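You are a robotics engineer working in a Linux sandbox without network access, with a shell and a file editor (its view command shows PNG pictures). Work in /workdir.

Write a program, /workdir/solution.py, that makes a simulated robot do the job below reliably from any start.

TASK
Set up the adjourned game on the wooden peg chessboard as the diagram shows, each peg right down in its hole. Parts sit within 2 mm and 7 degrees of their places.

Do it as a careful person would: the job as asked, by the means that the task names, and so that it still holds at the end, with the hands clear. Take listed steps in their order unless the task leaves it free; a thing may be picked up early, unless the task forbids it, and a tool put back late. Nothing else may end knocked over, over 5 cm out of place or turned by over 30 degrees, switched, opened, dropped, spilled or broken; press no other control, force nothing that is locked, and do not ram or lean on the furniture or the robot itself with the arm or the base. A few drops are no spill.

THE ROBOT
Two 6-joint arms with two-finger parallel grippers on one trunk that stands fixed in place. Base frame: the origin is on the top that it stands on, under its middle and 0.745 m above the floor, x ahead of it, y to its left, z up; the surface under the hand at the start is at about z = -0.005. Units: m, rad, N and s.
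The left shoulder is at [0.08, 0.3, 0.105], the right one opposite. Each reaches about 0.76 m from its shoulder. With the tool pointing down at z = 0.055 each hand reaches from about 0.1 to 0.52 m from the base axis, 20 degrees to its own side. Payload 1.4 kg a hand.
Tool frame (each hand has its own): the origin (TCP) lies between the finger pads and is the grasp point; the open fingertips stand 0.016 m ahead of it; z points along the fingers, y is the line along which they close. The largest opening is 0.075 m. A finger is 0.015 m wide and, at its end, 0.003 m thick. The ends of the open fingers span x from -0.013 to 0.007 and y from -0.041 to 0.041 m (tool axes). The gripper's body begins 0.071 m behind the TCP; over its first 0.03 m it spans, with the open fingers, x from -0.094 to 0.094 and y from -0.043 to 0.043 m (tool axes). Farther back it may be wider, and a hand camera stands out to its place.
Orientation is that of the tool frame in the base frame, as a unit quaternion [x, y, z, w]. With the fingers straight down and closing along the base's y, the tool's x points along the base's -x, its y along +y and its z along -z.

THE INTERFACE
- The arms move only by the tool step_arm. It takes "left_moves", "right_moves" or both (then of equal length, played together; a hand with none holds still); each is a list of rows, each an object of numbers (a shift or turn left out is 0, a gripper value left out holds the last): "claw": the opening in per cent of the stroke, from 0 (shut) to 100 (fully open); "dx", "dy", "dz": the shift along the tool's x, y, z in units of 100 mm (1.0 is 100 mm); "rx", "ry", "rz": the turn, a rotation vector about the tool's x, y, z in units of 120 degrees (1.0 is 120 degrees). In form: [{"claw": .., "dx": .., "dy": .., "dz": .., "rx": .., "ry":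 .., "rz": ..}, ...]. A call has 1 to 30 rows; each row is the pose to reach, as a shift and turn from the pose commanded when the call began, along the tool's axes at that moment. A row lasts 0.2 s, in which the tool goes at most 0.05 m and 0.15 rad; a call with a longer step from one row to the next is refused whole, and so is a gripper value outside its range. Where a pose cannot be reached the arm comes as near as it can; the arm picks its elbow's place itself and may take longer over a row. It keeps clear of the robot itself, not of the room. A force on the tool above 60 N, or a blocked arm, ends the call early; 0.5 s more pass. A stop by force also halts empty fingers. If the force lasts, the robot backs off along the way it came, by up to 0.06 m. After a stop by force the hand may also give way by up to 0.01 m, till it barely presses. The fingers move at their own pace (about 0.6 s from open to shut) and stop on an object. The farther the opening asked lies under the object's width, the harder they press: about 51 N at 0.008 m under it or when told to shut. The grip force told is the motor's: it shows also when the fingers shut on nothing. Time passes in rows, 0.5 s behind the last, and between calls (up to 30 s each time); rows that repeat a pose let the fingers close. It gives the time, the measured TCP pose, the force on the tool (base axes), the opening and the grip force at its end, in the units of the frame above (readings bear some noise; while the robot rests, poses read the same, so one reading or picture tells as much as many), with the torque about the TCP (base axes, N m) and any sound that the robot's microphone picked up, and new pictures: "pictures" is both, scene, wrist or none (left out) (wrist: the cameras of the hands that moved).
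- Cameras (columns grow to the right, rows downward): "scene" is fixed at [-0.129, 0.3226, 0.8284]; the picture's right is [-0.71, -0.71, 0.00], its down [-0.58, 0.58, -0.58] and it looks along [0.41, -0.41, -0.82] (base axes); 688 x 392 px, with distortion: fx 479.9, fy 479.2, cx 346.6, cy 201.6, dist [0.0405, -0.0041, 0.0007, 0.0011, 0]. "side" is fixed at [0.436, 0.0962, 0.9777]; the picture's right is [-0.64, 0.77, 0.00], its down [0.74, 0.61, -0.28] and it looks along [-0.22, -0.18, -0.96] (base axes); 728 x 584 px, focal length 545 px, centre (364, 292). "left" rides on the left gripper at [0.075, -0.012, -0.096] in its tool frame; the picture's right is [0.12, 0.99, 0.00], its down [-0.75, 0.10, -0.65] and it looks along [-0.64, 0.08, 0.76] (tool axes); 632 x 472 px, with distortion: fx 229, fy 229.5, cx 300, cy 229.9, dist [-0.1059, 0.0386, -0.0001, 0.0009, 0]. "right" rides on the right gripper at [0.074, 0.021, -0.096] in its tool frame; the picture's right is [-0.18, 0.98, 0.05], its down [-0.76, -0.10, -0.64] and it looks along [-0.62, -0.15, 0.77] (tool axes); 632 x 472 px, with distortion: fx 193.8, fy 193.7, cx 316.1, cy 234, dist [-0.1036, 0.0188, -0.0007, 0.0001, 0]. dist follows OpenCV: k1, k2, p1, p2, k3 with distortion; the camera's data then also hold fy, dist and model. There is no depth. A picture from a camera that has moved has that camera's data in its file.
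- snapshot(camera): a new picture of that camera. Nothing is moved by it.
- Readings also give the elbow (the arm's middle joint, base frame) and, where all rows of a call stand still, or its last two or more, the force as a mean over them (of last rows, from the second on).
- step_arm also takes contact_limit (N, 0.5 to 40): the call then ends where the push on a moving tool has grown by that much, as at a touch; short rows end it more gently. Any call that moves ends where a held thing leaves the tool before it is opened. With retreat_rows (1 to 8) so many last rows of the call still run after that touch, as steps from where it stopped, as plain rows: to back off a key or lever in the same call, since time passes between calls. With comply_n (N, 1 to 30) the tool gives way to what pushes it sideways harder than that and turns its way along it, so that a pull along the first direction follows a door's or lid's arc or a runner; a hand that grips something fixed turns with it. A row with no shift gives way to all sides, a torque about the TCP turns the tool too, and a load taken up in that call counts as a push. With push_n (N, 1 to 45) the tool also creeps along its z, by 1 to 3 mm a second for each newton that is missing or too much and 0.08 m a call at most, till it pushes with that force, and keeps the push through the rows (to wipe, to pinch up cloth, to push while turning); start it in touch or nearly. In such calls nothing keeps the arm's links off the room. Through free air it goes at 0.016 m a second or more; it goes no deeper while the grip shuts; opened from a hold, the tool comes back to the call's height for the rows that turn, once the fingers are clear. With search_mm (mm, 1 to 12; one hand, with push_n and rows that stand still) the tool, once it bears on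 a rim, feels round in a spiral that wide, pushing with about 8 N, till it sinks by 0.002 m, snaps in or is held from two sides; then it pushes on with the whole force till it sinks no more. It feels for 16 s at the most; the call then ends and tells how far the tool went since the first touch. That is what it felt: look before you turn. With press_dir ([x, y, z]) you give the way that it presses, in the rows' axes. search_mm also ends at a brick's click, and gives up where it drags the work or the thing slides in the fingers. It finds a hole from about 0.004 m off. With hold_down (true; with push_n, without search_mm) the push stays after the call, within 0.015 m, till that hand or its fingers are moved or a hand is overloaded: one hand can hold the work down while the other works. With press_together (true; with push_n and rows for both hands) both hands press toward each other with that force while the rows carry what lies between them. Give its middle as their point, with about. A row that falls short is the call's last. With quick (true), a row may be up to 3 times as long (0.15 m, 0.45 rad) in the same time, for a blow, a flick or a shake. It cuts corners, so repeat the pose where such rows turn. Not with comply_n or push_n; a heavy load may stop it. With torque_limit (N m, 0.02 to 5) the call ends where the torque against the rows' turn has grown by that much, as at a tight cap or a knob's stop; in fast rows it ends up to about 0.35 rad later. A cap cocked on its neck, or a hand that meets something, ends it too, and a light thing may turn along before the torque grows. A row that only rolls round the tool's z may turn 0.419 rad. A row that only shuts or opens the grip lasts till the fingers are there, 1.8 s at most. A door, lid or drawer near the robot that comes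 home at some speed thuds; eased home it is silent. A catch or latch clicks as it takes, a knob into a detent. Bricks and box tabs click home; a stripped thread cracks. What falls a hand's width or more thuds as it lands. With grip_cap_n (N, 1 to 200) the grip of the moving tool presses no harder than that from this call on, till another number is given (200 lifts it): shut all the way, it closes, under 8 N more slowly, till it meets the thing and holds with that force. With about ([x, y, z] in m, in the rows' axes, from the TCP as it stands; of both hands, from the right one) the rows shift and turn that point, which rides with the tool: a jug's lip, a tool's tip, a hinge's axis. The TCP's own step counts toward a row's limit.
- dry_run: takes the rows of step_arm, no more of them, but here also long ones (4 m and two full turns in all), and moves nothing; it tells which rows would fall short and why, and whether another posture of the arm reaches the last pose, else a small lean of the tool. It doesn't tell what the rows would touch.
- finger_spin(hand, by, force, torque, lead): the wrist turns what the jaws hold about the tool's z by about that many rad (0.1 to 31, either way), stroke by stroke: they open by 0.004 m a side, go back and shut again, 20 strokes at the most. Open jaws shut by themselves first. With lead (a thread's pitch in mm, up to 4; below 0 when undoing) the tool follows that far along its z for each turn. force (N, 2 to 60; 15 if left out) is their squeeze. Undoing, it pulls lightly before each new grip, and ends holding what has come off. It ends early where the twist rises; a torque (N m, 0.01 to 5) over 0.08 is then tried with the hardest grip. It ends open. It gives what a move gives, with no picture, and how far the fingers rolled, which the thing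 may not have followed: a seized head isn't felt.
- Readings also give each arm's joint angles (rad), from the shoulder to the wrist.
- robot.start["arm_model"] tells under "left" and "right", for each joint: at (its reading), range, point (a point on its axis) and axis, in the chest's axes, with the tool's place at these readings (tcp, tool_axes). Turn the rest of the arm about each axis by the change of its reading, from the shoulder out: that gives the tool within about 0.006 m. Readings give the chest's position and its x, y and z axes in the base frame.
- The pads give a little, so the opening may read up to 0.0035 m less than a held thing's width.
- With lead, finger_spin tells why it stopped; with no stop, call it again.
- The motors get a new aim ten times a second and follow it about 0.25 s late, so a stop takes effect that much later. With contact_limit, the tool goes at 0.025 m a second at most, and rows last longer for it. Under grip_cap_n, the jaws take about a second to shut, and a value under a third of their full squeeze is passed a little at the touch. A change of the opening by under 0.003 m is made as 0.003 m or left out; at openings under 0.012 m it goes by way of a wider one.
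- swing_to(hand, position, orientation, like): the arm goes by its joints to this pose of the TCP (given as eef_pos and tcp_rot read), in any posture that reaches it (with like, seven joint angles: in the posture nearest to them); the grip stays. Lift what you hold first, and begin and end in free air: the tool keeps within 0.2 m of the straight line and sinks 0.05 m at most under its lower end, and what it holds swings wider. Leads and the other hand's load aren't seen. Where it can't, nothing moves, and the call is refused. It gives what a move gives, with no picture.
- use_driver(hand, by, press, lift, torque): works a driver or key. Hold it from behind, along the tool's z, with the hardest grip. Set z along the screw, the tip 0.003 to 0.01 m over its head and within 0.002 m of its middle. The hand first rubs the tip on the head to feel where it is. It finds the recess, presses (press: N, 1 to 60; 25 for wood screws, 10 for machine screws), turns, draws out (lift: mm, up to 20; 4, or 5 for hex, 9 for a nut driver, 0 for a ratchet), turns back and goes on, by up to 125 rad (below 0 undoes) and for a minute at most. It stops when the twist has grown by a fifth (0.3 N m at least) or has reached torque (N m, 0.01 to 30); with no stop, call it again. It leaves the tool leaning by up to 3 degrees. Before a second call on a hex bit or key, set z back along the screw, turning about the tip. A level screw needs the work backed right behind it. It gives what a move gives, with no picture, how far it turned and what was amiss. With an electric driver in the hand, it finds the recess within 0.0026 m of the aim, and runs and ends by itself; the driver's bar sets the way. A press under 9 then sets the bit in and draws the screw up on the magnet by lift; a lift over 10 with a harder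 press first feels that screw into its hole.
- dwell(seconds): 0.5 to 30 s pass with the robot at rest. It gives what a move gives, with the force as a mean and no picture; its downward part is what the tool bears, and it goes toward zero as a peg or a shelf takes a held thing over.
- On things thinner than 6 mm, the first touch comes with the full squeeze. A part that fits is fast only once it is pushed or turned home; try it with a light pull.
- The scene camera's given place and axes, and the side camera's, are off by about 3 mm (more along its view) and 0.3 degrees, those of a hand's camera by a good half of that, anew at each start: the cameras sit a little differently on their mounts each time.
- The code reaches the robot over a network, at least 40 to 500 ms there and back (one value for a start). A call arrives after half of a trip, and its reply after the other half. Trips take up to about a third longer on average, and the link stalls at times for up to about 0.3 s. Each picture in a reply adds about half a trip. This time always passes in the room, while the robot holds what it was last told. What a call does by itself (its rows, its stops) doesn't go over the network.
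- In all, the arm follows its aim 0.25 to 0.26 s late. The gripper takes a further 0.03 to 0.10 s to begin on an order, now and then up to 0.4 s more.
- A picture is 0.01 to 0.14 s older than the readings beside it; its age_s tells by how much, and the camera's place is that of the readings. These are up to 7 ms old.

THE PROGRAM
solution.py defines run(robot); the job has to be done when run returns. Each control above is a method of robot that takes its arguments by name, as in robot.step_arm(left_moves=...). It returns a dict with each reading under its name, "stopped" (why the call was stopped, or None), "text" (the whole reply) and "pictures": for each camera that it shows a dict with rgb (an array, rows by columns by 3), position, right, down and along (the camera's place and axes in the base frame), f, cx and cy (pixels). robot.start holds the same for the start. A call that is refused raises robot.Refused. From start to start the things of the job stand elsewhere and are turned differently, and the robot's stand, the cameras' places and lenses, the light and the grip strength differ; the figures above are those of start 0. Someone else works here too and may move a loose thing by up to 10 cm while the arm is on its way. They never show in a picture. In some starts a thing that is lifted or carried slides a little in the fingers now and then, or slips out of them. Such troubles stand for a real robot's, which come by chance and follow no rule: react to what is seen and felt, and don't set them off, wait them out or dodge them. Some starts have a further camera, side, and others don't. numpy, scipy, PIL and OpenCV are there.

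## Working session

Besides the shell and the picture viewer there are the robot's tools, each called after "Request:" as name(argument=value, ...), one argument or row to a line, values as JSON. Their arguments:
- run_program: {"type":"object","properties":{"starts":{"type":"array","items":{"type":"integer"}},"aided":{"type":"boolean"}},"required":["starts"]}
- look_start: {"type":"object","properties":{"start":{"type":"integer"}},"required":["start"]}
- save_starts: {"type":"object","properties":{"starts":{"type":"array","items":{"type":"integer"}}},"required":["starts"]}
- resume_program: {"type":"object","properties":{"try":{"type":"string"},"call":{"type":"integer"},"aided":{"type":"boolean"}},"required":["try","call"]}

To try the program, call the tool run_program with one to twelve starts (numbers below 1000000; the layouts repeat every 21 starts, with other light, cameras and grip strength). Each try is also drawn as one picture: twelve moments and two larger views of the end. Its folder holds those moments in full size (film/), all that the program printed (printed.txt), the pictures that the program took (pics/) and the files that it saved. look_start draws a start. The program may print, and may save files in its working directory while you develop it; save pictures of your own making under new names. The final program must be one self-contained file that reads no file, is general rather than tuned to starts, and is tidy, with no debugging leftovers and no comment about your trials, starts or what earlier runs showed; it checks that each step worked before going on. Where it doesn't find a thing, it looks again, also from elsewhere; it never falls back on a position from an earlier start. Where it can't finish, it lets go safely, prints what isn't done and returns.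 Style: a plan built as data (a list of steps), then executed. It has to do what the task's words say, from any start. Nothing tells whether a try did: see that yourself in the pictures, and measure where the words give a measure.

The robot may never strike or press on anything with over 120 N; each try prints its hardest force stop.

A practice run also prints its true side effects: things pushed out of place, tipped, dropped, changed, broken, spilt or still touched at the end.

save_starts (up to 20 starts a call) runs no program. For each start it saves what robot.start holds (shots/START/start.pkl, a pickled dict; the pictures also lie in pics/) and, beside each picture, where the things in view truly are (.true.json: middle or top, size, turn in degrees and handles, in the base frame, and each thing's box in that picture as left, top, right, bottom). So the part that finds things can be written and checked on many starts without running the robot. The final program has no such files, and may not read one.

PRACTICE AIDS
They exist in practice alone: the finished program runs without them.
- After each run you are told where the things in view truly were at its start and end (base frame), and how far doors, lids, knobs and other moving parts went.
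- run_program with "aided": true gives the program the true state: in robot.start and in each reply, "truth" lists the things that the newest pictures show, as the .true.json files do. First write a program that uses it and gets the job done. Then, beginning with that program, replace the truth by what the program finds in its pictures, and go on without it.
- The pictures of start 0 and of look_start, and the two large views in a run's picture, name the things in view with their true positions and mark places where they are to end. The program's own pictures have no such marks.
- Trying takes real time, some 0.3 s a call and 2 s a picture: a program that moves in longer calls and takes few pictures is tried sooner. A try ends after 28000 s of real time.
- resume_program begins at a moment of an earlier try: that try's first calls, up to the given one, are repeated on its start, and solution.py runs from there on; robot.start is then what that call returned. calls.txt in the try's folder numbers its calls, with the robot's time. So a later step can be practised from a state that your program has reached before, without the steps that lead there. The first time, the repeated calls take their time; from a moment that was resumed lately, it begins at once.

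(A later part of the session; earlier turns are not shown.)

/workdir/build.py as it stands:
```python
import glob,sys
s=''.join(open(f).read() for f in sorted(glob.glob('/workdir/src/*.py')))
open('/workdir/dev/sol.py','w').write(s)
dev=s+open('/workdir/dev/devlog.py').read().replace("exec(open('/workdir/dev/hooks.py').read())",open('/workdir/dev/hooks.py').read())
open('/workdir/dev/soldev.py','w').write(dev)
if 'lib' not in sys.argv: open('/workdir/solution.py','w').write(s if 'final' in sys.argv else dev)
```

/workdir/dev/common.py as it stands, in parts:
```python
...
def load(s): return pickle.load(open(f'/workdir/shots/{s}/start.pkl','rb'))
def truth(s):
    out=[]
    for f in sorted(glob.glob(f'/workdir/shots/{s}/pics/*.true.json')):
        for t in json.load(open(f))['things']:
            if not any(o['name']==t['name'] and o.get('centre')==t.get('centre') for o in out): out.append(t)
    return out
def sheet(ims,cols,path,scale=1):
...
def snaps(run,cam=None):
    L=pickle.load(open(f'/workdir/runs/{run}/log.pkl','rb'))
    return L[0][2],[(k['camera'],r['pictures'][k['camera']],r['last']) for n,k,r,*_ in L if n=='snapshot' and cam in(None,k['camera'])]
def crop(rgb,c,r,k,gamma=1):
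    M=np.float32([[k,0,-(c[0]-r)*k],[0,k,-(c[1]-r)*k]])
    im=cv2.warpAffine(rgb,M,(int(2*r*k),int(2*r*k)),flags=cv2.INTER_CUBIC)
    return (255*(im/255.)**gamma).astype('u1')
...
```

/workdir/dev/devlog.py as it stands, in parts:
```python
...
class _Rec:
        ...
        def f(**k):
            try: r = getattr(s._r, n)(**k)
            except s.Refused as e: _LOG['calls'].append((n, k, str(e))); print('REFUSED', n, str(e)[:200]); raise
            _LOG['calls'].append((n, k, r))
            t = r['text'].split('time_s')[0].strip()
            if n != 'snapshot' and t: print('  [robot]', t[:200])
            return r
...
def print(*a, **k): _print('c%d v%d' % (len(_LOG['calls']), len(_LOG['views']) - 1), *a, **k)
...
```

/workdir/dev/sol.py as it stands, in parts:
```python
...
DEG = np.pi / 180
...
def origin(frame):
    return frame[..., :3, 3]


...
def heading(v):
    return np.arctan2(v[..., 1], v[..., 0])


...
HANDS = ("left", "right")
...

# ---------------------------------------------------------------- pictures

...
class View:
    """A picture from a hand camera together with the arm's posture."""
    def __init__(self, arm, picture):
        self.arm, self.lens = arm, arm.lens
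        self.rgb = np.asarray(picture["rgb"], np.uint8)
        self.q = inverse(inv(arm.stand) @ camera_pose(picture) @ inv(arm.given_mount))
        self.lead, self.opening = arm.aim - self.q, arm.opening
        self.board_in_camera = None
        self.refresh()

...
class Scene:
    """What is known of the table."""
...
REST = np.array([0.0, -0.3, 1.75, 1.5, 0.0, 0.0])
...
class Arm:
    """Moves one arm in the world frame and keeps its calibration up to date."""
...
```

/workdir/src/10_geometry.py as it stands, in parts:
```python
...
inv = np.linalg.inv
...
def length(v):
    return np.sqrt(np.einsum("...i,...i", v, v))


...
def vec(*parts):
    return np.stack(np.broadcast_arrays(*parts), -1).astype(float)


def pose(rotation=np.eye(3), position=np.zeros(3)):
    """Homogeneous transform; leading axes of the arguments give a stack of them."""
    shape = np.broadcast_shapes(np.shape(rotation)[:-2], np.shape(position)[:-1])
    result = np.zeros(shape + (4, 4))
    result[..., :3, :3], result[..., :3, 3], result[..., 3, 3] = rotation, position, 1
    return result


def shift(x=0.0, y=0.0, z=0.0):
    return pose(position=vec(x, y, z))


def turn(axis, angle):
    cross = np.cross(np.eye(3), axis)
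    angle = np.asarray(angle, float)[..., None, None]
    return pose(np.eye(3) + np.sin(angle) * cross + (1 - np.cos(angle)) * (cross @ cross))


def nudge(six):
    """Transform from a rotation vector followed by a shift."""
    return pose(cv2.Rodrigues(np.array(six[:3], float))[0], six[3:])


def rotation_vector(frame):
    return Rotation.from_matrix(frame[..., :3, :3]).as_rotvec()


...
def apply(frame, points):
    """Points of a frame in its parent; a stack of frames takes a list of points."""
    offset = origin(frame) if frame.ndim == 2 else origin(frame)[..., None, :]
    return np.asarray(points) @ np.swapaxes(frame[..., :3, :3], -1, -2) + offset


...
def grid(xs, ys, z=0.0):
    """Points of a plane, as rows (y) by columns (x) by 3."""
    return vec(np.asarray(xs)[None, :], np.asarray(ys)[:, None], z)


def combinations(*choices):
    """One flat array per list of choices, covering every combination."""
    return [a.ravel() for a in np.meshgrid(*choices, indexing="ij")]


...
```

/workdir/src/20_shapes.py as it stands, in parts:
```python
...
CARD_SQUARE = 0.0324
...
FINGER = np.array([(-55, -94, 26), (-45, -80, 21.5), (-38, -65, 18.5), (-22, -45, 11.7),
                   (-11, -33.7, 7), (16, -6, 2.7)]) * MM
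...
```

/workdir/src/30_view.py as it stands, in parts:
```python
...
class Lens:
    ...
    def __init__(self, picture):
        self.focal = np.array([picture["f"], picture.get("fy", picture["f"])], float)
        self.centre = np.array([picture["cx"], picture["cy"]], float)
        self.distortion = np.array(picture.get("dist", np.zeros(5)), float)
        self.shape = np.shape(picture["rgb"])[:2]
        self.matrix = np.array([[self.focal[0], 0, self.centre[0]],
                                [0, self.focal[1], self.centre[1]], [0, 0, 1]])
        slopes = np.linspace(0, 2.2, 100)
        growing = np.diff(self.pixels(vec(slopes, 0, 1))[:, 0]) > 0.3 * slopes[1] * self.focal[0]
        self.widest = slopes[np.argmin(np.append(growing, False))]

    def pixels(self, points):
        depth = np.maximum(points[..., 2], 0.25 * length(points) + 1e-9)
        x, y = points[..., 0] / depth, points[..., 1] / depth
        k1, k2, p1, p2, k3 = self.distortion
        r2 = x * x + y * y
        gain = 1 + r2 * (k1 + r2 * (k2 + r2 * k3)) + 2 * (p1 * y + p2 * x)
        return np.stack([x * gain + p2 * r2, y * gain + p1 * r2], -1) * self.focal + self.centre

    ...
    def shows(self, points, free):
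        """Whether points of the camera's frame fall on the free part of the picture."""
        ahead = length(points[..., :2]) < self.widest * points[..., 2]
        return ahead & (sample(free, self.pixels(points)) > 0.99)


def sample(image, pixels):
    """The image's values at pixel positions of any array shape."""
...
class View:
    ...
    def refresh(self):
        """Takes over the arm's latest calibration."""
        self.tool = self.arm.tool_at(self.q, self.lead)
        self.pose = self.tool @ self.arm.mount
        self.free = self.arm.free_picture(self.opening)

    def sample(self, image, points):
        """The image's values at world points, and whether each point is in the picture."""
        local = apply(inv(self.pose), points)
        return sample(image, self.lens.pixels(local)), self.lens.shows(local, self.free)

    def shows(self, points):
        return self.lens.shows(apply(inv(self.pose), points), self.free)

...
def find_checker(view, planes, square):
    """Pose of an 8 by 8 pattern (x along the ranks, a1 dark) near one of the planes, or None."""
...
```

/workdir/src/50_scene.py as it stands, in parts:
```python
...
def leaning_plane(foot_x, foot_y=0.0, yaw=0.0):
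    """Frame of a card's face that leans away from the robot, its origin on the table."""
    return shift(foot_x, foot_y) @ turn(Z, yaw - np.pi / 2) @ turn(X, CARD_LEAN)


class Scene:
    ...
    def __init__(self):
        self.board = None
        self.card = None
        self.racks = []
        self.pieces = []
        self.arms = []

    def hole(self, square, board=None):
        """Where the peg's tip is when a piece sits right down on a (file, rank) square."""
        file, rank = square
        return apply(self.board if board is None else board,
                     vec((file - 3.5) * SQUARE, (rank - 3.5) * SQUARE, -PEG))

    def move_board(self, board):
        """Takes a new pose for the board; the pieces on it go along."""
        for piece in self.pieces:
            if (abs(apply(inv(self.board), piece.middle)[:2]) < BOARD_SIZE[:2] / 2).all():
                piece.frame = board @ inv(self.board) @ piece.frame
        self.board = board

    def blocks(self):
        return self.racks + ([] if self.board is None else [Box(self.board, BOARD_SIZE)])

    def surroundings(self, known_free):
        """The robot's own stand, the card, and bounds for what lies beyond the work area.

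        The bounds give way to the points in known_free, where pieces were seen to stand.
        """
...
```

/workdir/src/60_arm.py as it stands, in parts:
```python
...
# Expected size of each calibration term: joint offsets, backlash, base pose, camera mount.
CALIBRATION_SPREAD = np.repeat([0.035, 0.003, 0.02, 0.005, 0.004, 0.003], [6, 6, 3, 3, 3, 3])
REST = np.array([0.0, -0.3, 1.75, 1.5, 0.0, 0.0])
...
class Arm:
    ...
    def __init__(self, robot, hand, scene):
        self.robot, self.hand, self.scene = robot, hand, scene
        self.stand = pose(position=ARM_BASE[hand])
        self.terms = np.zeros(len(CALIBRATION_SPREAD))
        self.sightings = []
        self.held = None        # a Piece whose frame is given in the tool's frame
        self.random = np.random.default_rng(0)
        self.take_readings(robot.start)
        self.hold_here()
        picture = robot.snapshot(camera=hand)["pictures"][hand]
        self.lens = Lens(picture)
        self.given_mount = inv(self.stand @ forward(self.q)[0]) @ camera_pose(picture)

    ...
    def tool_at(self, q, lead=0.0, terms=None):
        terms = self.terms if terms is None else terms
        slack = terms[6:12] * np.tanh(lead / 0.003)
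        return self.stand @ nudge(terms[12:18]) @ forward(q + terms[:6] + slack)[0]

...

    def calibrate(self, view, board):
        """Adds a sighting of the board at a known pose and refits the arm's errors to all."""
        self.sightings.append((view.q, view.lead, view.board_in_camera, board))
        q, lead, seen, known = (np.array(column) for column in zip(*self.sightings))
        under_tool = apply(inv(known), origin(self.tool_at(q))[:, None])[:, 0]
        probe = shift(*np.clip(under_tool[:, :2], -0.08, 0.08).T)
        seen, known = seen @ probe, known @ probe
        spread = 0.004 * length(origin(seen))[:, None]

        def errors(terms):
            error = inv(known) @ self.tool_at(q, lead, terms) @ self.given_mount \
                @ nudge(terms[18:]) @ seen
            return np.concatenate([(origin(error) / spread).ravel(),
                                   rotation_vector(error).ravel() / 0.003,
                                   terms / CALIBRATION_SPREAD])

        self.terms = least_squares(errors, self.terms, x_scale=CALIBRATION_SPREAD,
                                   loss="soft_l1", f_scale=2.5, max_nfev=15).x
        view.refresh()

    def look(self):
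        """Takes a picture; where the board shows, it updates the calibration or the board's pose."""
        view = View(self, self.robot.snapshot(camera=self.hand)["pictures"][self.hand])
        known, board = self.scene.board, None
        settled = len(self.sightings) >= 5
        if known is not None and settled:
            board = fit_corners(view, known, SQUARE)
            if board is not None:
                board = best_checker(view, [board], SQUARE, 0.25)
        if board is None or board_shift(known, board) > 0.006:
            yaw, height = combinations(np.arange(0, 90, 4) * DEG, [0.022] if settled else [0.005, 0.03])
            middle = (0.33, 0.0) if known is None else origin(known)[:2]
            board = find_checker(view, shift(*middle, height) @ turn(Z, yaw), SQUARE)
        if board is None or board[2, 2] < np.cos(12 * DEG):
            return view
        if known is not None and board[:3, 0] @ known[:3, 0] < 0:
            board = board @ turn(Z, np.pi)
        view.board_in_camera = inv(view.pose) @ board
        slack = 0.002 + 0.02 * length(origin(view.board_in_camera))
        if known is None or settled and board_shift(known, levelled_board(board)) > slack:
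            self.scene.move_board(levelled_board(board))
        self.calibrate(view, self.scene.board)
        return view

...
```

Request:
run_program(
  starts=[1,5,6,8],
  aided=true,
)

```text
start 1: the program ran to its end; ended at 134 s after 69 calls; force stops 0; side effects: none; picture: runs/014_start1/film.png
truly, at the start (base frame, m): wooden peg chessboard middle [0.309, -0.137, 0.008], turned -90.0 degrees; cream peg king middle [0.146, -0.199, 0.005], turned -143.0 degrees; cream peg queen middle [0.423, 0.067, 0.005], turned -13.0 degrees; cream peg rook middle [0.251, 0.117, 0.019], turned 84.0 degrees; cream peg bishop middle [0.313, 0.124, 0.023], turned 48.0 degrees; cream peg knight middle [0.121, -0.014, 0.02], turned -82.0 degrees; cream peg pawn middle [0.084, 0.042, 0.016], turned -2.0 degrees; cream peg pawn middle [0.428, 0.16, 0.016], turned -133.0 degrees; cream peg pawn middle [0.384, 0.129, 0.016], turned 46.0 degrees; red peg king middle [0.383, -0.41, 0.005], turned 150.0 degrees; red peg queen middle [0.144, -0.3, 0.005], turned 143.0 degrees; red peg rook middle [0.414, -0.294, 0.019], turned 152.0 degrees; red peg bishop middle [0.206, -0.399, 0.023], turned 137.0 degrees; red peg knight middle [0.281, -0.267, 0.004], turned 92.0 degrees; red peg pawn middle [0.537, -0.334, 0.016], turned 176.0 degrees; red peg pawn middle [0.297, -0.454, 0.016], turned 111.0 degrees
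truly, at the end (base frame, m): wooden peg chessboard middle [0.309, -0.137, 0.008], turned -90.0 degrees; cream peg king middle [0.146, -0.199, 0.005], turned -143.0 degrees; cream peg queen middle [0.423, 0.067, 0.005], turned -13.0 degrees; cream peg rook middle [0.251, 0.117, 0.019], turned 84.0 degrees; cream peg bishop middle [0.313, 0.124, 0.023], turned 48.0 degrees; cream peg knight middle [0.121, -0.014, 0.02], turned -82.0 degrees; cream peg pawn middle [0.084, 0.042, 0.016], turned -2.0 degrees; cream peg pawn middle [0.428, 0.16, 0.016], turned -133.0 degrees; cream peg pawn middle [0.384, 0.129, 0.016], turned 46.0 degrees; red peg king middle [0.383, -0.41, 0.005], turned 150.0 degrees; red peg queen middle [0.144, -0.3, 0.005], turned 143.0 degrees; red peg rook middle [0.414, -0.294, 0.019], turned 152.0 degrees; red peg bishop middle [0.206, -0.399, 0.023], turned 137.0 degrees; red peg knight middle [0.281, -0.267, 0.004], turned 92.0 degrees; red peg pawn middle [0.537, -0.334, 0.016], turned 176.0 degrees; red peg pawn middle [0.297, -0.454, 0.016], turned 111.0 degrees
c10 v1 search r+ r+
c21 v6 board l l+ l+ l l
c32 v11 board r+ r+ r+ r+ r+
c41 v15 card r r r r
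c68 v27 table r+ r+ r+ r+ r r r r+ r r r r+
c69 v27 real 100 cpu 8

start 5: the program ran to its end; ended at 136 s after 69 calls; force stops 0; side effects: none; picture: runs/014_start5/film.png
truly, at the start (base frame, m): wooden peg chessboard middle [0.345, 0.01, 0.005], turned -90.0 degrees; cream peg king middle [0.305, 0.272, 0.002], turned -77.0 degrees; cream peg queen middle [0.496, 0.288, 0.002], turned -104.0 degrees; cream peg rook middle [0.373, 0.286, 0.016], turned 102.0 degrees; cream peg bishop middle [0.153, 0.21, 0.02], turned 79.0 degrees; cream peg knight middle [0.454, 0.206, 0.018], turned -127.0 degrees; cream peg pawn middle [0.28, 0.192, 0.018], turned 138.0 degrees; cream peg pawn middle [0.14, 0.054, 0.013], turned 72.0 degrees; cream peg pawn middle [0.168, 0.16, 0.013], turned 8.0 degrees; red peg king middle [0.507, -0.247, 0.002], turned 136.0 degrees; red peg queen middle [0.14, -0.017, 0.002], turned 59.0 degrees; red peg rook middle [0.472, -0.15, 0.016], turned -30.0 degrees; red peg bishop middle [0.118, -0.082, 0.02], turned -106.0 degrees; red peg knight middle [0.353, -0.265, 0.018], turned -15.0 degrees; red peg pawn middle [0.226, -0.278, 0.013], turned -162.0 degrees; red peg pawn middle [0.428, -0.138, 0.013], turned -30.0 degrees
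truly, at the end (base frame, m): wooden peg chessboard middle [0.345, 0.01, 0.005], turned -90.0 degrees; cream peg king middle [0.305, 0.272, 0.002], turned -77.0 degrees; cream peg queen middle [0.496, 0.288, 0.002], turned -104.0 degrees; cream peg rook middle [0.373, 0.286, 0.016], turned 102.0 degrees; cream peg bishop middle [0.153, 0.21, 0.02], turned 79.0 degrees; cream peg knight middle [0.454, 0.206, 0.018], turned -127.0 degrees; cream peg pawn middle [0.28, 0.192, 0.018], turned 138.0 degrees; cream peg pawn middle [0.14, 0.054, 0.013], turned 72.0 degrees; cream peg pawn middle [0.168, 0.16, 0.013], turned 8.0 degrees; red peg king middle [0.507, -0.247, 0.002], turned 136.0 degrees; red peg queen middle [0.14, -0.017, 0.002], turned 59.0 degrees; red peg rook middle [0.472, -0.15, 0.016], turned -30.0 degrees; red peg bishop middle [0.118, -0.082, 0.02], turned -106.0 degrees; red peg knight middle [0.353, -0.265, 0.018], turned -15.0 degrees; red peg pawn middle [0.226, -0.278, 0.013], turned -162.0 degrees; red peg pawn middle [0.428, -0.138, 0.013], turned -30.0 degrees
c10 v1 search r+ r+
c21 v6 board l+ l+ l+ l+ l+
c32 v11 board r+ r+ r+ r+ r+
c42 v15 card l r r r
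c68 v27 table l l+ l+ r r+ r+ r+ r r r r+ r+
c69 v27 real 101 cpu 8

start 6: the program ran to its end; ended at 127 s after 65 calls; force stops 0; side effects: none; picture: runs/014_start6/film.png
truly, at the start (base frame, m): wooden peg chessboard middle [0.382, -0.333, 0.006], turned -87.0 degrees; cream peg king middle [0.163, -0.112, 0.003], turned 79.0 degrees; cream peg queen middle [0.164, -0.297, 0.004], turned -36.0 degrees; cream peg rook middle [0.177, -0.21, 0.018], turned 143.0 degrees; cream peg bishop middle [0.474, -0.15, 0.021], turned 118.0 degrees; cream peg knight middle [0.338, -0.077, 0.019], turned 143.0 degrees; cream peg pawn middle [0.393, -0.079, 0.015], turned 148.0 degrees; cream peg pawn middle [0.227, -0.14, 0.015], turned -173.0 degrees; cream peg pawn middle [0.449, -0.042, 0.015], turned -124.0 degrees; red peg king middle [0.379, -0.609, 0.003], turned -44.0 degrees; red peg queen middle [0.119, -0.504, 0.004], turned 9.0 degrees; red peg rook middle [0.153, -0.574, 0.018], turned -23.0 degrees; red peg bishop middle [0.501, -0.487, 0.021], turned -112.0 degrees; red peg knight middle [0.532, -0.607, 0.019], turned 16.0 degrees; red peg pawn middle [0.444, -0.689, 0.015], turned -106.0 degrees; red peg pawn middle [0.211, -0.627, 0.015], turned 13.0 degrees
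truly, at the end (base frame, m): wooden peg chessboard middle [0.382, -0.333, 0.006], turned -87.0 degrees; cream peg king middle [0.163, -0.112, 0.003], turned 79.0 degrees; cream peg queen middle [0.164, -0.297, 0.004], turned -36.0 degrees; cream peg rook middle [0.177, -0.21, 0.018], turned 143.0 degrees; cream peg bishop middle [0.474, -0.15, 0.021], turned 118.0 degrees; cream peg knight middle [0.338, -0.077, 0.019], turned 143.0 degrees; cream peg pawn middle [0.393, -0.079, 0.015], turned 148.0 degrees; cream peg pawn middle [0.227, -0.14, 0.015], turned -173.0 degrees; cream peg pawn middle [0.449, -0.042, 0.015], turned -124.0 degrees; red peg king middle [0.379, -0.609, 0.003], turned -44.0 degrees; red peg queen middle [0.119, -0.504, 0.004], turned 9.0 degrees; red peg rook middle [0.153, -0.574, 0.018], turned -23.0 degrees; red peg bishop middle [0.501, -0.487, 0.021], turned -112.0 degrees; red peg knight middle [0.532, -0.607, 0.019], turned 16.0 degrees; red peg pawn middle [0.444, -0.689, 0.015], turned -106.0 degrees; red peg pawn middle [0.211, -0.627, 0.015], turned 13.0 degrees
c10 v1 search r+ r+
c21 v6 board l+ l+ l+ l+ l+
c32 v11 board r+ r+ r+ r+ r+
c41 v15 card r+ r r r+
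c54 v21 table no free way for the right arm
c64 v26 table r r+ r r+ r+ r r r+ r+ r r
c65 v26 real 95 cpu 8

start 8: the program ran to its end; ended at 140 s after 70 calls; force stops 0; side effects: none; picture: runs/014_start8/film.png
truly, at the start (base frame, m): wooden peg chessboard middle [0.273, -0.022, 0.008], turned 8.0 degrees; cream peg king middle [0.445, -0.011, 0.005], turned -30.0 degrees; cream peg queen middle [0.447, 0.184, 0.006], turned 90.0 degrees; cream peg rook middle [0.194, 0.119, 0.02], turned 94.0 degrees; cream peg bishop middle [0.273, 0.237, 0.005], turned 9.0 degrees; cream peg knight middle [0.157, 0.121, 0.021], turned 6.0 degrees; cream peg pawn middle [0.455, 0.069, 0.017], turned 72.0 degrees; cream peg pawn middle [0.464, 0.13, 0.017], turned 78.0 degrees; cream peg pawn middle [0.446, 0.23, 0.017], turned -170.0 degrees; red peg king middle [0.203, -0.214, 0.005], turned -124.0 degrees; red peg queen middle [0.174, -0.294, 0.006], turned 2.0 degrees; red peg rook middle [0.457, -0.133, 0.02], turned 24.0 degrees; red peg bishop middle [0.228, -0.3, 0.023], turned -158.0 degrees; red peg knight middle [0.472, -0.264, 0.021], turned -147.0 degrees; red peg pawn middle [0.501, -0.192, 0.017], turned 131.0 degrees; red peg pawn middle [0.474, -0.078, 0.017], turned 66.0 degrees
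truly, at the end (base frame, m): wooden peg chessboard middle [0.273, -0.022, 0.008], turned 8.0 degrees; cream peg king middle [0.445, -0.011, 0.005], turned -30.0 degrees; cream peg queen middle [0.447, 0.184, 0.006], turned 90.0 degrees; cream peg rook middle [0.194, 0.119, 0.02], turned 94.0 degrees; cream peg bishop middle [0.273, 0.237, 0.005], turned 9.0 degrees; cream peg knight middle [0.157, 0.121, 0.021], turned 6.0 degrees; cream peg pawn middle [0.455, 0.069, 0.017], turned 72.0 degrees; cream peg pawn middle [0.464, 0.13, 0.017], turned 78.0 degrees; cream peg pawn middle [0.446, 0.23, 0.017], turned -170.0 degrees; red peg king middle [0.203, -0.214, 0.005], turned -124.0 degrees; red peg queen middle [0.174, -0.294, 0.006], turned 2.0 degrees; red peg rook middle [0.457, -0.133, 0.02], turned 24.0 degrees; red peg bishop middle [0.228, -0.3, 0.023], turned -158.0 degrees; red peg knight middle [0.472, -0.264, 0.021], turned -147.0 degrees; red peg pawn middle [0.501, -0.192, 0.017], turned 131.0 degrees; red peg pawn middle [0.474, -0.078, 0.017], turned 66.0 degrees
c11 v1 search l+ r+
c22 v6 board l+ l+ l+ l+ l+
c33 v11 board r+ r+ r+ r+ r+
c43 v15 card l l r r
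c69 v27 table l+ l l l l+ l+ r r r+ r r r+
c70 v27 real 105 cpu 8
```

```bash
cd /workdir/dev; cat > data.py <<'E'
"loads a logged run as View objects of the current code"
import pickle,copy,numpy as np,cv2,glob,time
from common import sheet,crop,truth
import sol as S
from sol import *
np.set_printoptions(precision=1,suppress=True,linewidth=200)
class _R:
    def __init__(s,L): s.start=L['start']; s.c=iter(L['calls'])
    def __getattr__(s,n): return lambda **k: next(s.c)[2]
def loadrun(run):
    L=pickle.load(open(f'/workdir/runs/{run}/log.pkl','rb')); sc=Scene(); r=_R(L); sc.board=L['board']; sc.card=L['card']
    sc.arms=[Arm(r,h,sc) for h in HANDS]; A=dict(zip(HANDS,sc.arms)); V=[]
    for a in sc.arms: a.terms=L['terms'][a.hand]
    for m in L['views']:
        a=A[m['hand']]; a.aim=m['q']+m['lead']; a.q=m['q']; a.opening=m['opening']
        v=View(a,L['calls'][m['call']-1][2]['pictures'][a.hand]); v.tag=m['tag']; v.n=m['n']; v.call=m['call']; v.board_in_camera=m['board_in_camera']; v.then=m['pose']; V.append(v)
    for a in sc.arms: a.q=a.aim=REST
    sc.log=L
    return sc,V
def text(im,t,p=(4,14),s=.5): cv2.putText(im,str(t),p,0,s,(255,255,0),1,16); return im
E
cat > a.py <<'E'
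from data import *
import sys
sc,V=loadrun(sys.argv[1]); ims=[]
for v in V:
    im=v.rgb.copy(); cv2.drawContours(im,cv2.findContours(v.free,cv2.RETR_LIST,cv2.CHAIN_APPROX_NONE)[0],-1,(0,255,0),2); ims.append(text(im,f'{v.n} {v.tag} {v.arm.hand}',(5,30),1.1))
sheet(ims,7,'/workdir/v/a.png',.45)
print(origin(sc.board)*1000,heading(sc.board[:3,0])/DEG)
for a in sc.arms: print(a.terms*1000)
E
python a.py 014_start1
```

```text
[ 313.2 -131.5   22. ] 95.87848323958383
[ 60.1 -11.4  16.7 -52.1  19.   98.2  -1.1  -2.1   2.1   0.2   2.3   0.5  25.6 -21.2  17.1 -29.  -12.8   1.   -3.2   1.2   0.7  -2.8   0.6  -0.7]
[ 76.9  16.7   5.7  -4.   43.8 -96.6  -3.3  -0.5  -1.8  -1.9  -1.4  -1.   -4.1 -30.6  20.4  27.4 -27.2  -0.9  -7.   -2.2  -1.    1.2   2.2  -2.7]
```

View /workdir/v/a.png

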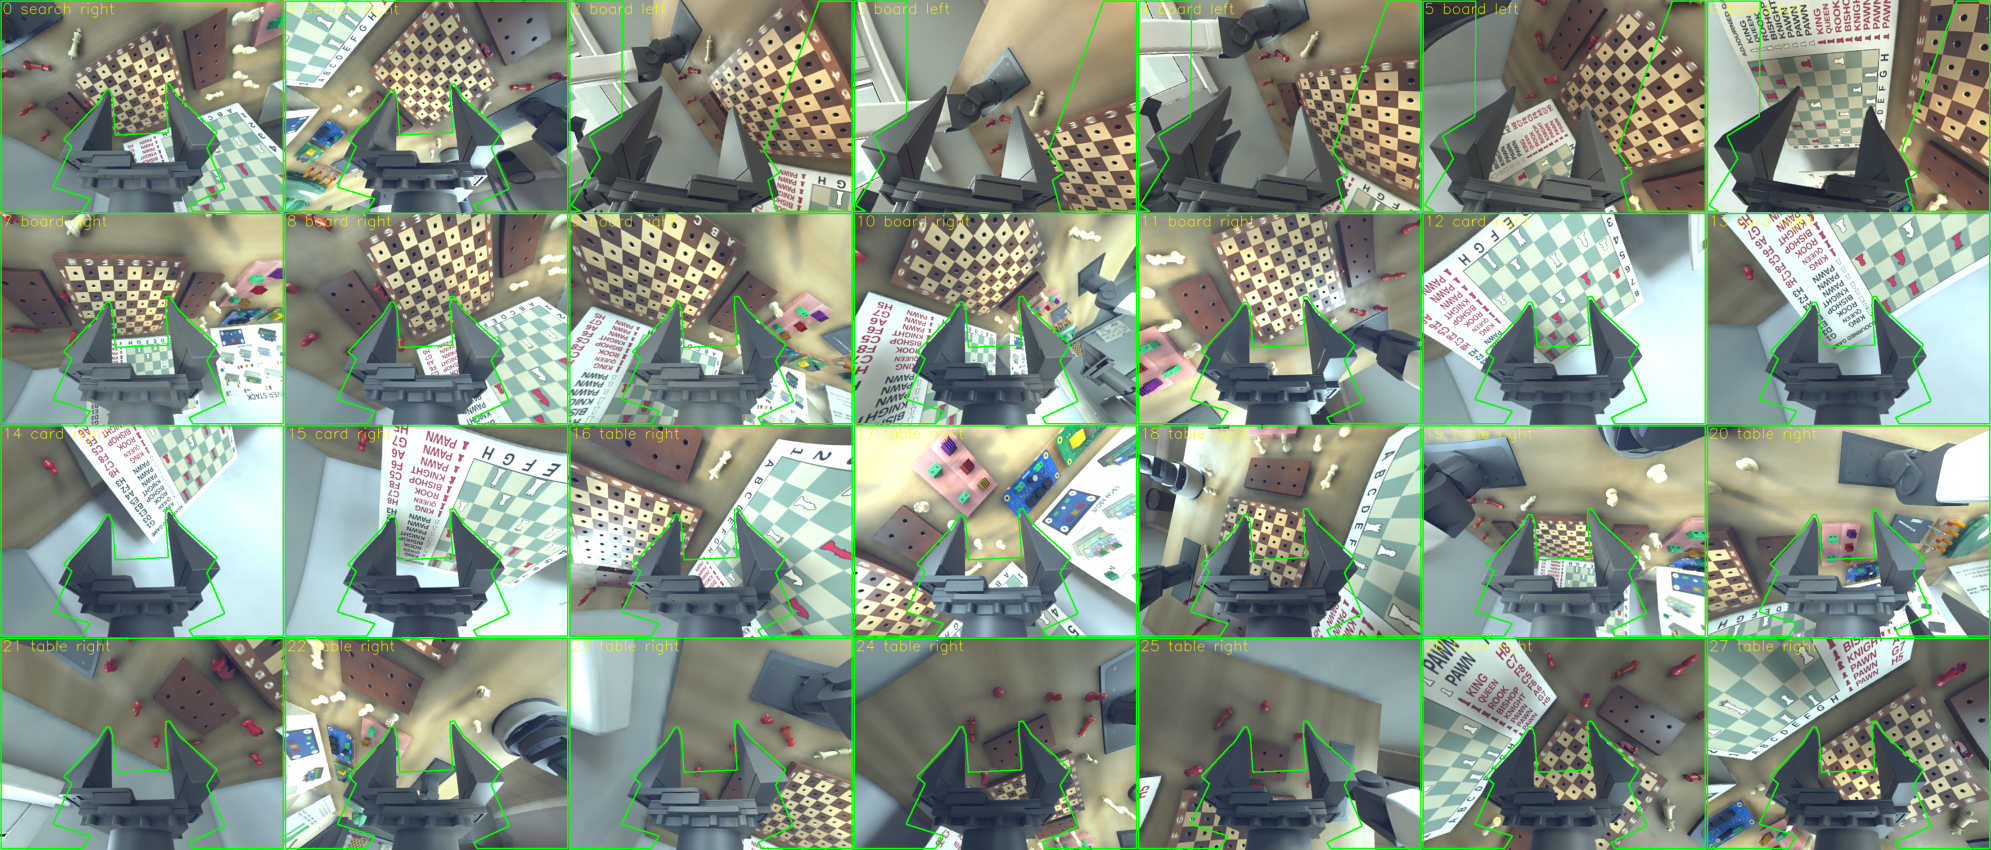

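```bash
cd /workdir; cat > dev/ed.py <<'E'
import glob
def sub(a,b,n=1):
    hits=[f for f in glob.glob('/workdir/src/*.py') if a in open(f).read()]
    assert len(hits)==1,(len(hits),a[:80])
    s=open(hits[0]).read(); assert s.count(a)==n,(s.count(a),a[:80]); open(hits[0],'w').write(s.replace(a,b))
def span(a,z,b):
    "replace from a up to (not including) z; z None = to the end of the file"
    hits=[f for f in glob.glob('/workdir/src/*.py') if a in open(f).read()]
    assert len(hits)==1,(len(hits),a[:80])
    s=open(hits[0]).read(); assert s.count(a)==1,a; i=s.index(a); j=len(s) if z is None else s.index(z,i+1); open(hits[0],'w').write(s[:i]+b+s[j:])
E
cd dev; python - <<'E'
from ed import *
span("        slopes = np.linspace(0, 2.2, 100)","        x, y = points[..., 0] / depth",'''        self.widest = 3.0       # the largest slope of a ray for which the distortion model holds
        slopes = np.linspace(0, self.widest, 100)
        growing = np.diff(self.pixels(vec(slopes, 0, 1))[:, 0]) > 0.2 * slopes[1] * self.focal[0]
        self.widest = slopes[np.argmin(np.append(growing, False))]

    def pixels(self, points):
        depth = np.maximum(points[..., 2], length(points[..., :2]) / self.widest + 1e-9)
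''')
span("    def calibrate(self, view, board):","    def look(self):",'''    def misfit(self):
        """A function of the terms and a shift of the world that rates all board sightings."""
        q, lead, seen, known = (np.array(column) for column in zip(*self.sightings))
        under_tool = apply(inv(known), origin(self.tool_at(q))[:, None])[:, 0]
        probe = shift(*np.clip(under_tool[:, :2], -0.08, 0.08).T)
        seen, known = seen @ probe, known @ probe
        spread = 0.004 * length(origin(seen))[:, None]

        def errors(terms, world_shift=np.eye(4)):
            error = inv(world_shift @ known) @ self.tool_at(q, lead, terms) @ self.given_mount \\
                @ nudge(terms[18:]) @ seen
            error = np.hstack([origin(error) / spread, rotation_vector(error) / 0.003])
            return np.append(error / (1 + length(error)[:, None] ** 2 / 25) ** 0.35,
                             (terms - self.expected_terms) / self.term_spread)

        return errors

''')
sub('''        self.calibrate(view, self.scene.board)
''','''        self.sightings.append((view.q, view.lead, view.board_in_camera, self.scene.board))
        if self.scene.anchored:
            self.terms = least_squares(self.misfit(), self.terms, x_scale=TERM_SPREAD, max_nfev=8).x
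        else:
            self.scene.anchor()
        view.refresh()
''')
sub("        settled = len(self.sightings) >= 5\n","        settled = self.scene.anchored and len(self.sightings) >= 4\n")
sub("if known is not None and settled:","if settled:")
sub("CALIBRATION_SPREAD = np.repeat([0.035,","TERM_SPREAD = np.repeat([0.05,")
sub("        self.terms = np.zeros(len(CALIBRATION_SPREAD))\n","        self.expected_terms, self.term_spread = 0 * TERM_SPREAD, TERM_SPREAD.copy()\n        self.terms = self.expected_terms.copy()\n")
sub("        self.arms = []\n",'''        self.arms = []
        self.anchored = False

    def anchor(self):
        """Fits the board's place and both arms' calibration together."""
        arms = [arm for arm in self.arms if arm.sightings]
        misfits = [arm.misfit() for arm in arms]

        def split(values):
            return shift(*values[:2]) @ turn(Z, values[2]), values[3:].reshape(len(arms), -1)

        def errors(values):
            world_shift, terms = split(values)
            return np.concatenate([f(row, world_shift) for f, row in zip(misfits, terms)])

        start = np.concatenate([np.zeros(3)] + [arm.terms for arm in arms])
        world_shift, terms = split(least_squares(errors, start, x_scale="jac", max_nfev=20).x)
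        self.board = world_shift @ self.board
        for arm, row in zip(arms, terms):
            arm.terms = row
            arm.sightings = [(*sighting[:3], self.board) for sighting in arm.sightings]
''')
E
python ../build.py lib; cat >> data.py <<'E'
def recal(sc,V,n=99):
    "redo all looks with the current code"
    sc.board=None; sc.anchored=False; L=sc.log
    for a in sc.arms: a.terms=a.terms*0; a.sightings=[]
    out=[]
    for v in V[:n]:
        a=v.arm; a.aim=v.q+v.lead; a.opening=v.opening
        class R: snapshot=staticmethod(lambda camera:L['calls'][v.call-1][2])
        a.robot=R; sc.anchored=v.tag not in('search','board'); w=a.look(); w.tag,w.n,w.call=v.tag,v.n,v.call; out.append(w)
    for w in out: w.refresh()
    for a in sc.arms: a.q=a.aim=REST
    return out
E
cat > a.py <<'E'
from data import *
import sys
ims=[]
for run in sys.argv[1:]:
    sc,V=loadrun(run); t=time.time(); V=recal(sc,V); print(run,time.time()-t,origin(sc.board)*1000,heading(sc.board[:3,0])/DEG,[(t['centre'],t['yaw']) for t in truth(run.split('start')[1])[:1]])
    for a in sc.arms:
        print(len(a.sightings),a.terms*1000); e=a.misfit()(a.terms)[:-24].reshape(-1,6); print('   rms',e.std(0))
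        m=np.mean([v.rgb for v in V if v.arm is a][:6],0).astype('u1')
        for side in(-1,1):
            c=a.lens.pixels(apply(inv(a.mount),[0,side*.042,-.01])); r=a.lens.focal[0]*.3; k=125/r; im=crop(m,c,r,k,.7)
            z=np.linspace(-.045,.016,14); P=np.vstack([vec(.007,side*(.0375+np.interp(z,FINGER[:,0],FINGER[:,2])),z),vec(np.interp(z,FINGER[:,0],FINGER[:,1]),side*.0375,z)])
            for p in (a.lens.pixels(apply(inv(a.mount),P))-c+r)*k: cv2.circle(im,(p*16).astype(int),16,(255,0,0),-1,16,4)
            ims.append(im)
sheet(ims,8,'/workdir/v/a.png')
E
python a.py 014_start{1,5,6,8}
```

```text
014_start1 5.592628717422485 [ 308.4 -135.2   22. ] 88.98012569788081 [([0.309, -0.137, 0.008], -90.0)]
4 [ -8.2  10.1  -3.8  -6.8  22.9  51.9  -0.8   0.3   0.6   0.   -2.4  -0.3   0.4 -14.4  -1.3  -0.5   2.3   1.1  -0.8   2.9   1.6   1.1   1.7   0.3]
   rms [0.2 0.3 0.2 0.2 0.2 0.2]
13 [-19.3  16.6   6.6  -4.9  44.1 -97.5  -3.3  -0.5  -1.8  -1.9  -1.4  -1.   -7.7 -30.2  -3.1   1.   -2.6  -0.7  -7.   -1.9  -1.1   1.1   2.2  -2.7]
   rms [0.4 0.6 0.6 0.8 0.5 0.2]
014_start5 5.594202041625977 [336.3   6.4  22. ] 88.96762256043361 [([0.345, 0.01, 0.005], -90.0)]
7 [ -7.8   4.7  -0.6  24.6   9.   25.4  -2.6  -0.9  -2.   -2.2  -0.8  -0.7   7.  -14.1  -1.3   1.1  -1.    1.5  -2.6   1.9   2.   -0.4   2.1  -0.2]
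   rms [0.1 0.4 0.4 0.3 0.6 0.2]
12 [-12.7  -6.8   7.9  43.5   9.3  74.2  -1.9   0.1   0.5  -2.5   0.2  -1.8  -4.   -8.9  -2.    2.4   1.1  -0.1  -3.7   1.5   0.    1.4  -1.2  -2. ]
   rms [0.9 0.7 0.6 0.8 0.7 0.6]
014_start6 5.600136756896973 [ 381.8 -325.9   22. ] 94.39110711416618 [([0.382, -0.333, 0.006], -87.0)]
5 [ 31.7   6.8  21.5  54.1 -45.8  25.9  -2.8  -0.5  -0.3  -1.5  -1.7  -0.    2.4 -22.7   5.1   1.    2.6  -0.1  -3.9   2.    2.2  -0.7   0.9  -2.2]
   rms [0.3 0.4 0.2 0.3 0.3 0.5]
14 [ 28.4   5.4   3.9  -4.3 -16.9 -32.7  -2.2  -0.9  -2.7  -2.5  -0.5  -0.1   0.9 -15.6   4.5  -0.3  -2.7   1.4  -1.8   0.3  -0.4   3.3   0.9  -2.9]
   rms [0.5 0.5 0.5 0.8 1.  0.6]
014_start8 5.532600402832031 [273.1 -18.3  22. ] 8.975921420740717 [([0.273, -0.022, 0.008], 8.0)]
9 [  15.9   13.9   -2.8   21.1   -1.8 -103.3   -3.6   -0.7    0.4    0.1   -1.4   -1.2    0.6  -12.1    2.6    1.4   -3.2   -0.4   -2.7    1.3    2.    -0.5    1.3    2.2]
   rms [0.4 0.3 0.3 0.7 0.4 0.4]
8 [ 23.6   3.4 -23.1   2.6 -49.   27.9  -2.2  -0.5  -0.   -1.7  -0.2  -0.8  -3.9  -7.9   3.8  -0.7   3.6  -3.1  -4.4   1.7   0.2   2.3  -0.8  -1.7]
   rms [0.4 0.7 0.3 0.5 0.4 0.7]
```

View /workdir/v/a.png

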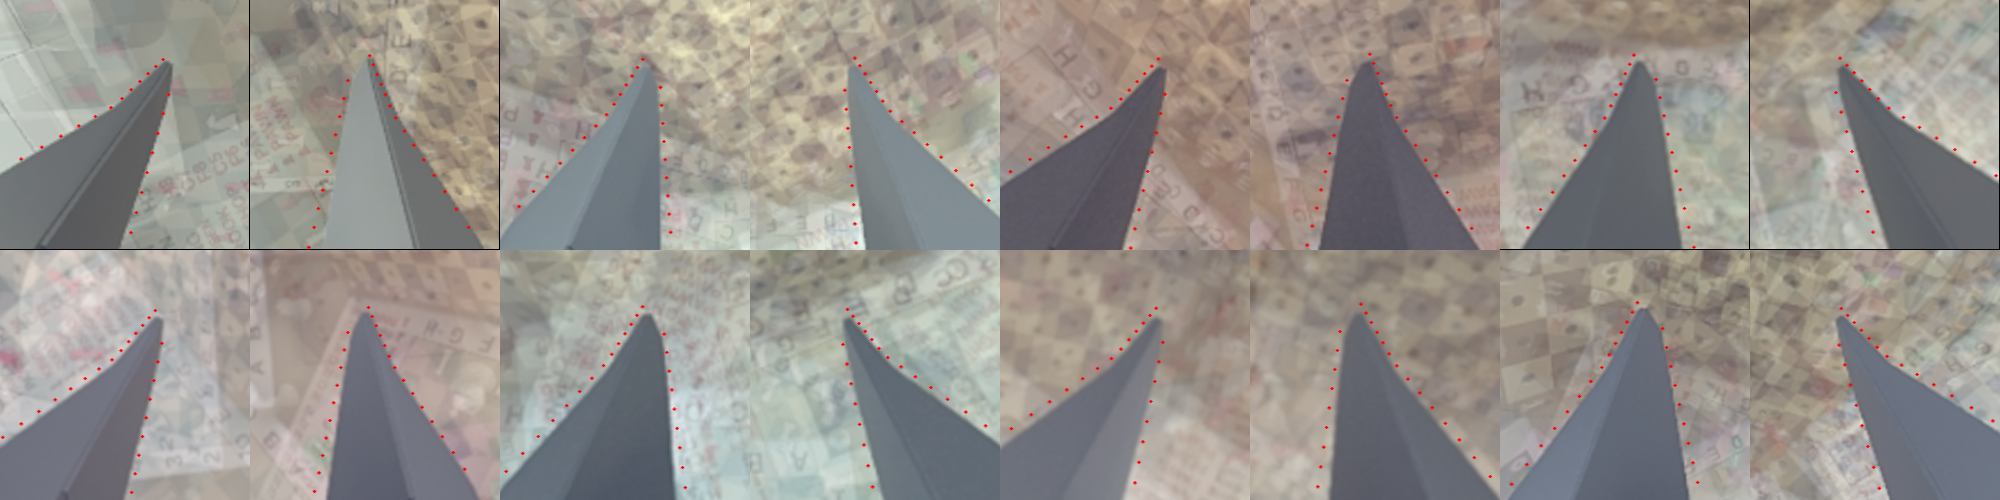

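```bash
cd /workdir/dev; python - <<'E'
from ed import *
sub("        self.expected_terms, self.term_spread = 0 * TERM_SPREAD, TERM_SPREAD.copy()\n        self.terms = self.expected_terms.copy()\n","        self.terms = np.zeros(len(TERM_SPREAD))\n")
sub("(terms - self.expected_terms) / self.term_spread","terms / TERM_SPREAD")
E
python ../build.py lib
cat > a.py <<'E'
from data import *
import sys
ims=[]
for run in sys.argv[1:]:
    sc,V=loadrun(run); V=recal(sc,V); best=(0,)
    x,yaw=combinations(np.arange(.42,.63,.02),np.arange(-20,21,5)*DEG)
    for v in V[:16]:
        t=time.time(); c=find_checker(v,leaning_plane(x,sc.board[1,3],yaw),CARD_SQUARE)
        if c is not None and c[2,2]<.9:
            P=apply(c,grid(np.arange(-4,4,1/40),np.arange(4,-4,-1/40))*CARD_SQUARE); im,seen=v.sample(v.rgb,P)
            print(v.n,v.tag,origin(c)*1000,np.array([np.arccos(c[2,2]),heading(c[:3,0])])/DEG,'%.2f %.1fs'%(seen.mean(),time.time()-t))
            if v.tag=='card' and seen.mean()>best[0]: best=(seen.mean(),im)
    ims.append(best[1])
    P=apply(sc.board,grid(np.arange(-.12,.12,.00075),np.arange(.12,-.12,-.00075))); A=[v.sample(v.rgb,apply(v.pose@v.board_in_camera@inv(sc.board),P)) for v in V if v.board_in_camera is not None and v.tag=='board']
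    ims.append((sum(a*s[...,None].astype(float) for a,s in A)/np.maximum(1,sum(s*1. for a,s in A))[...,None]).astype('u1'))
sheet(ims,4,'/workdir/v/a.png',1.4)
E
python a.py 014_start{1,5,6,8}
```

```text
0 search [566.7 -10.6 139.9] [ 60.4 -94.4] 0.43 0.3s
6 board [567.9 -12.6 139.2] [ 59.9 -94.1] 0.83 0.3s
8 board [568.3 -12.1 139.4] [ 60.  -94.1] 0.51 0.3s
12 card [568.8 -10.5 141.2] [ 60.4 -94.2] 0.84 0.3s
13 card [570.5  -9.7 141.7] [ 60.9 -94. ] 0.46 0.3s
14 card [569.7 -11.2 141. ] [ 60.6 -94.1] 0.57 0.3s
15 card [568.9 -10.5 142.5] [ 60.7 -94.2] 0.64 0.3s
1 search [595.2  91.9 139.9] [ 59.9 -94. ] 0.69 0.3s
4 board [594.2  93.4 140.4] [ 60.3 -93.6] 0.65 0.3s
8 board [594.8  91.6 140.3] [ 60.2 -93.6] 0.41 0.3s
10 board [594.1  93.8 141.3] [ 60.2 -93.9] 0.56 0.3s
11 board [595.9  91.8 140.9] [ 60.1 -93.9] 0.53 0.3s
12 card [593.3  91.3 140.5] [ 60.2 -94.1] 0.75 0.3s
13 card [594.9  93.7 140.8] [ 60.5 -93.8] 1.00 0.3s
14 card [595.6  93.9 142.3] [ 60.5 -93.9] 0.95 0.3s
15 card [594.3  92.5 141.1] [ 60.2 -94.1] 0.93 0.3s
2 board [ 591.5 -194.2  140.7] [ 60.  -84.4] 0.50 0.3s
4 board [ 591.2 -194.2  139.8] [ 59.8 -84.1] 0.50 0.3s
5 board [ 592.8 -193.5  139.7] [ 59.8 -84.2] 0.88 0.3s
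6 board [ 593.6 -194.6  139.5] [ 60.  -84.4] 0.92 0.3s
8 board [ 592.  -195.   140.3] [ 60.2 -84.4] 0.51 0.3s
9 board [ 591.9 -194.1  140.6] [ 60.3 -84.2] 0.53 0.3s
11 board [ 592.  -193.6  139.5] [ 60.1 -84.2] 0.67 0.3s
12 card [ 592.6 -194.6  139.9] [ 60.2 -84.6] 0.98 0.3s
13 card [ 592.5 -195.   141.5] [ 60.3 -84.4] 0.95 0.3s
14 card [ 592.2 -195.6  140.4] [ 60.1 -84.3] 0.86 0.3s
15 card [ 591.5 -195.6  139.3] [ 60.  -84.3] 0.96 0.3s
1 search [593.1 114.3 140.5] [ 60.2 -87. ] 0.83 0.3s
7 board [593.2 116.2 141. ] [ 60.4 -86.7] 0.70 0.3s
12 card [594.2 115.  140.7] [ 60.2 -86.8] 0.89 0.3s
13 card [593.7 115.3 140.3] [ 60.2 -86.8] 0.98 0.3s
14 card [593.2 117.9 140.4] [ 60.5 -86.4] 0.78 0.3s
15 card [593.6 116.1 140.3] [ 60.1 -86.8] 0.65 0.3s
```

View /workdir/v/a.png

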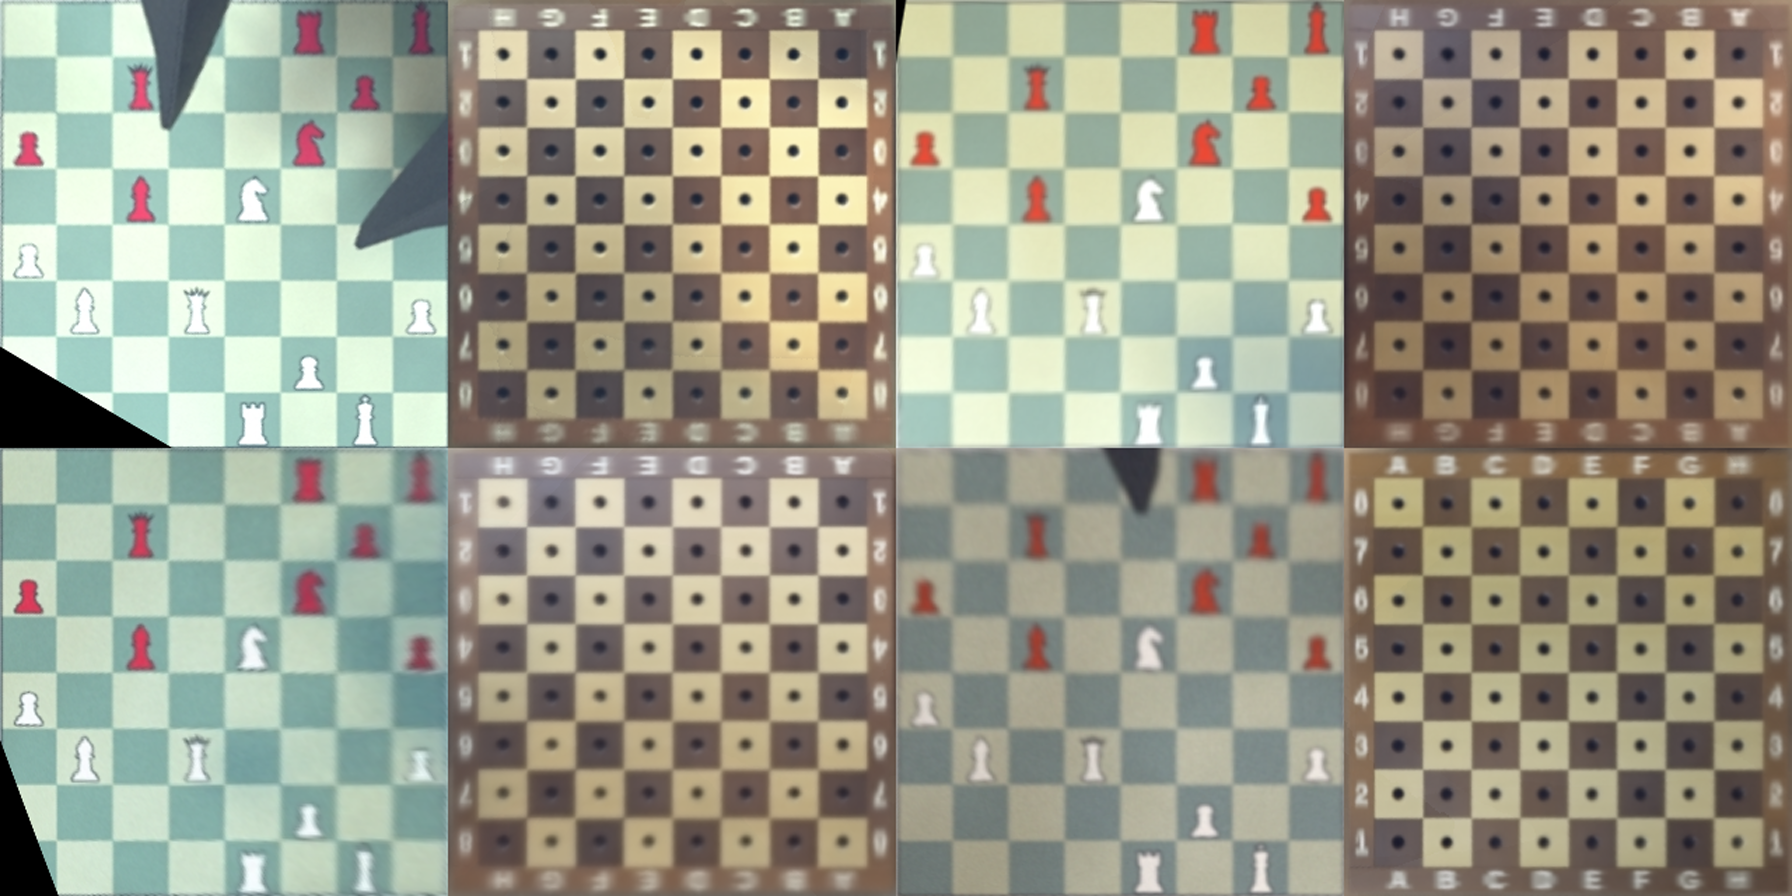

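```bash
cd /workdir/dev; cat > a.py <<'E'
from data import *
sc,V=loadrun('014_start1'); V=recal(sc,V)
x,yaw=combinations(np.arange(.42,.63,.02),np.arange(-20,21,5)*DEG)
C=[(v,find_checker(v,leaning_plane(x,sc.board[1,3],yaw),CARD_SQUARE)) for v in V]; C=[(v,c) for v,c in C if c is not None and c[2,2]<.9]
ims=[]
for sq in 'a4 e1 e5 b3 d3 g1 a6 f8 f6 c5 c7 h8'.split():
    f,r=ord(sq[0])-97,int(sq[1])-1; acc=0;W=0
    for v,c in C:
        P=apply(c,(grid(np.arange(-.5,.5,1/320),np.arange(1,0,-1/320))+[f-3.5,r-4,0])*CARD_SQUARE); uv=v.lens.pixels(apply(inv(v.pose),P)).astype('f4')
        if v.shows(P).all():
            w=cv2.contourArea(uv[[0,0,-1,-1],[0,-1,-1,0]])**2; acc=acc+w*cv2.remap(v.rgb,uv,None,cv2.INTER_CUBIC).astype(float); W+=w
    im=(acc/W).astype('u1')
    for i in range(1,10):
        text(im,i*10,(0,320-32*i+4),.35)
        for j in range(1,10): cv2.drawMarker(im,(32*i,32*j),(0,0,255),0,3)
    ims.append(im)
sheet(ims,6,'/workdir/v/a.png')
E
python a.py
```

```text
(no output)
```

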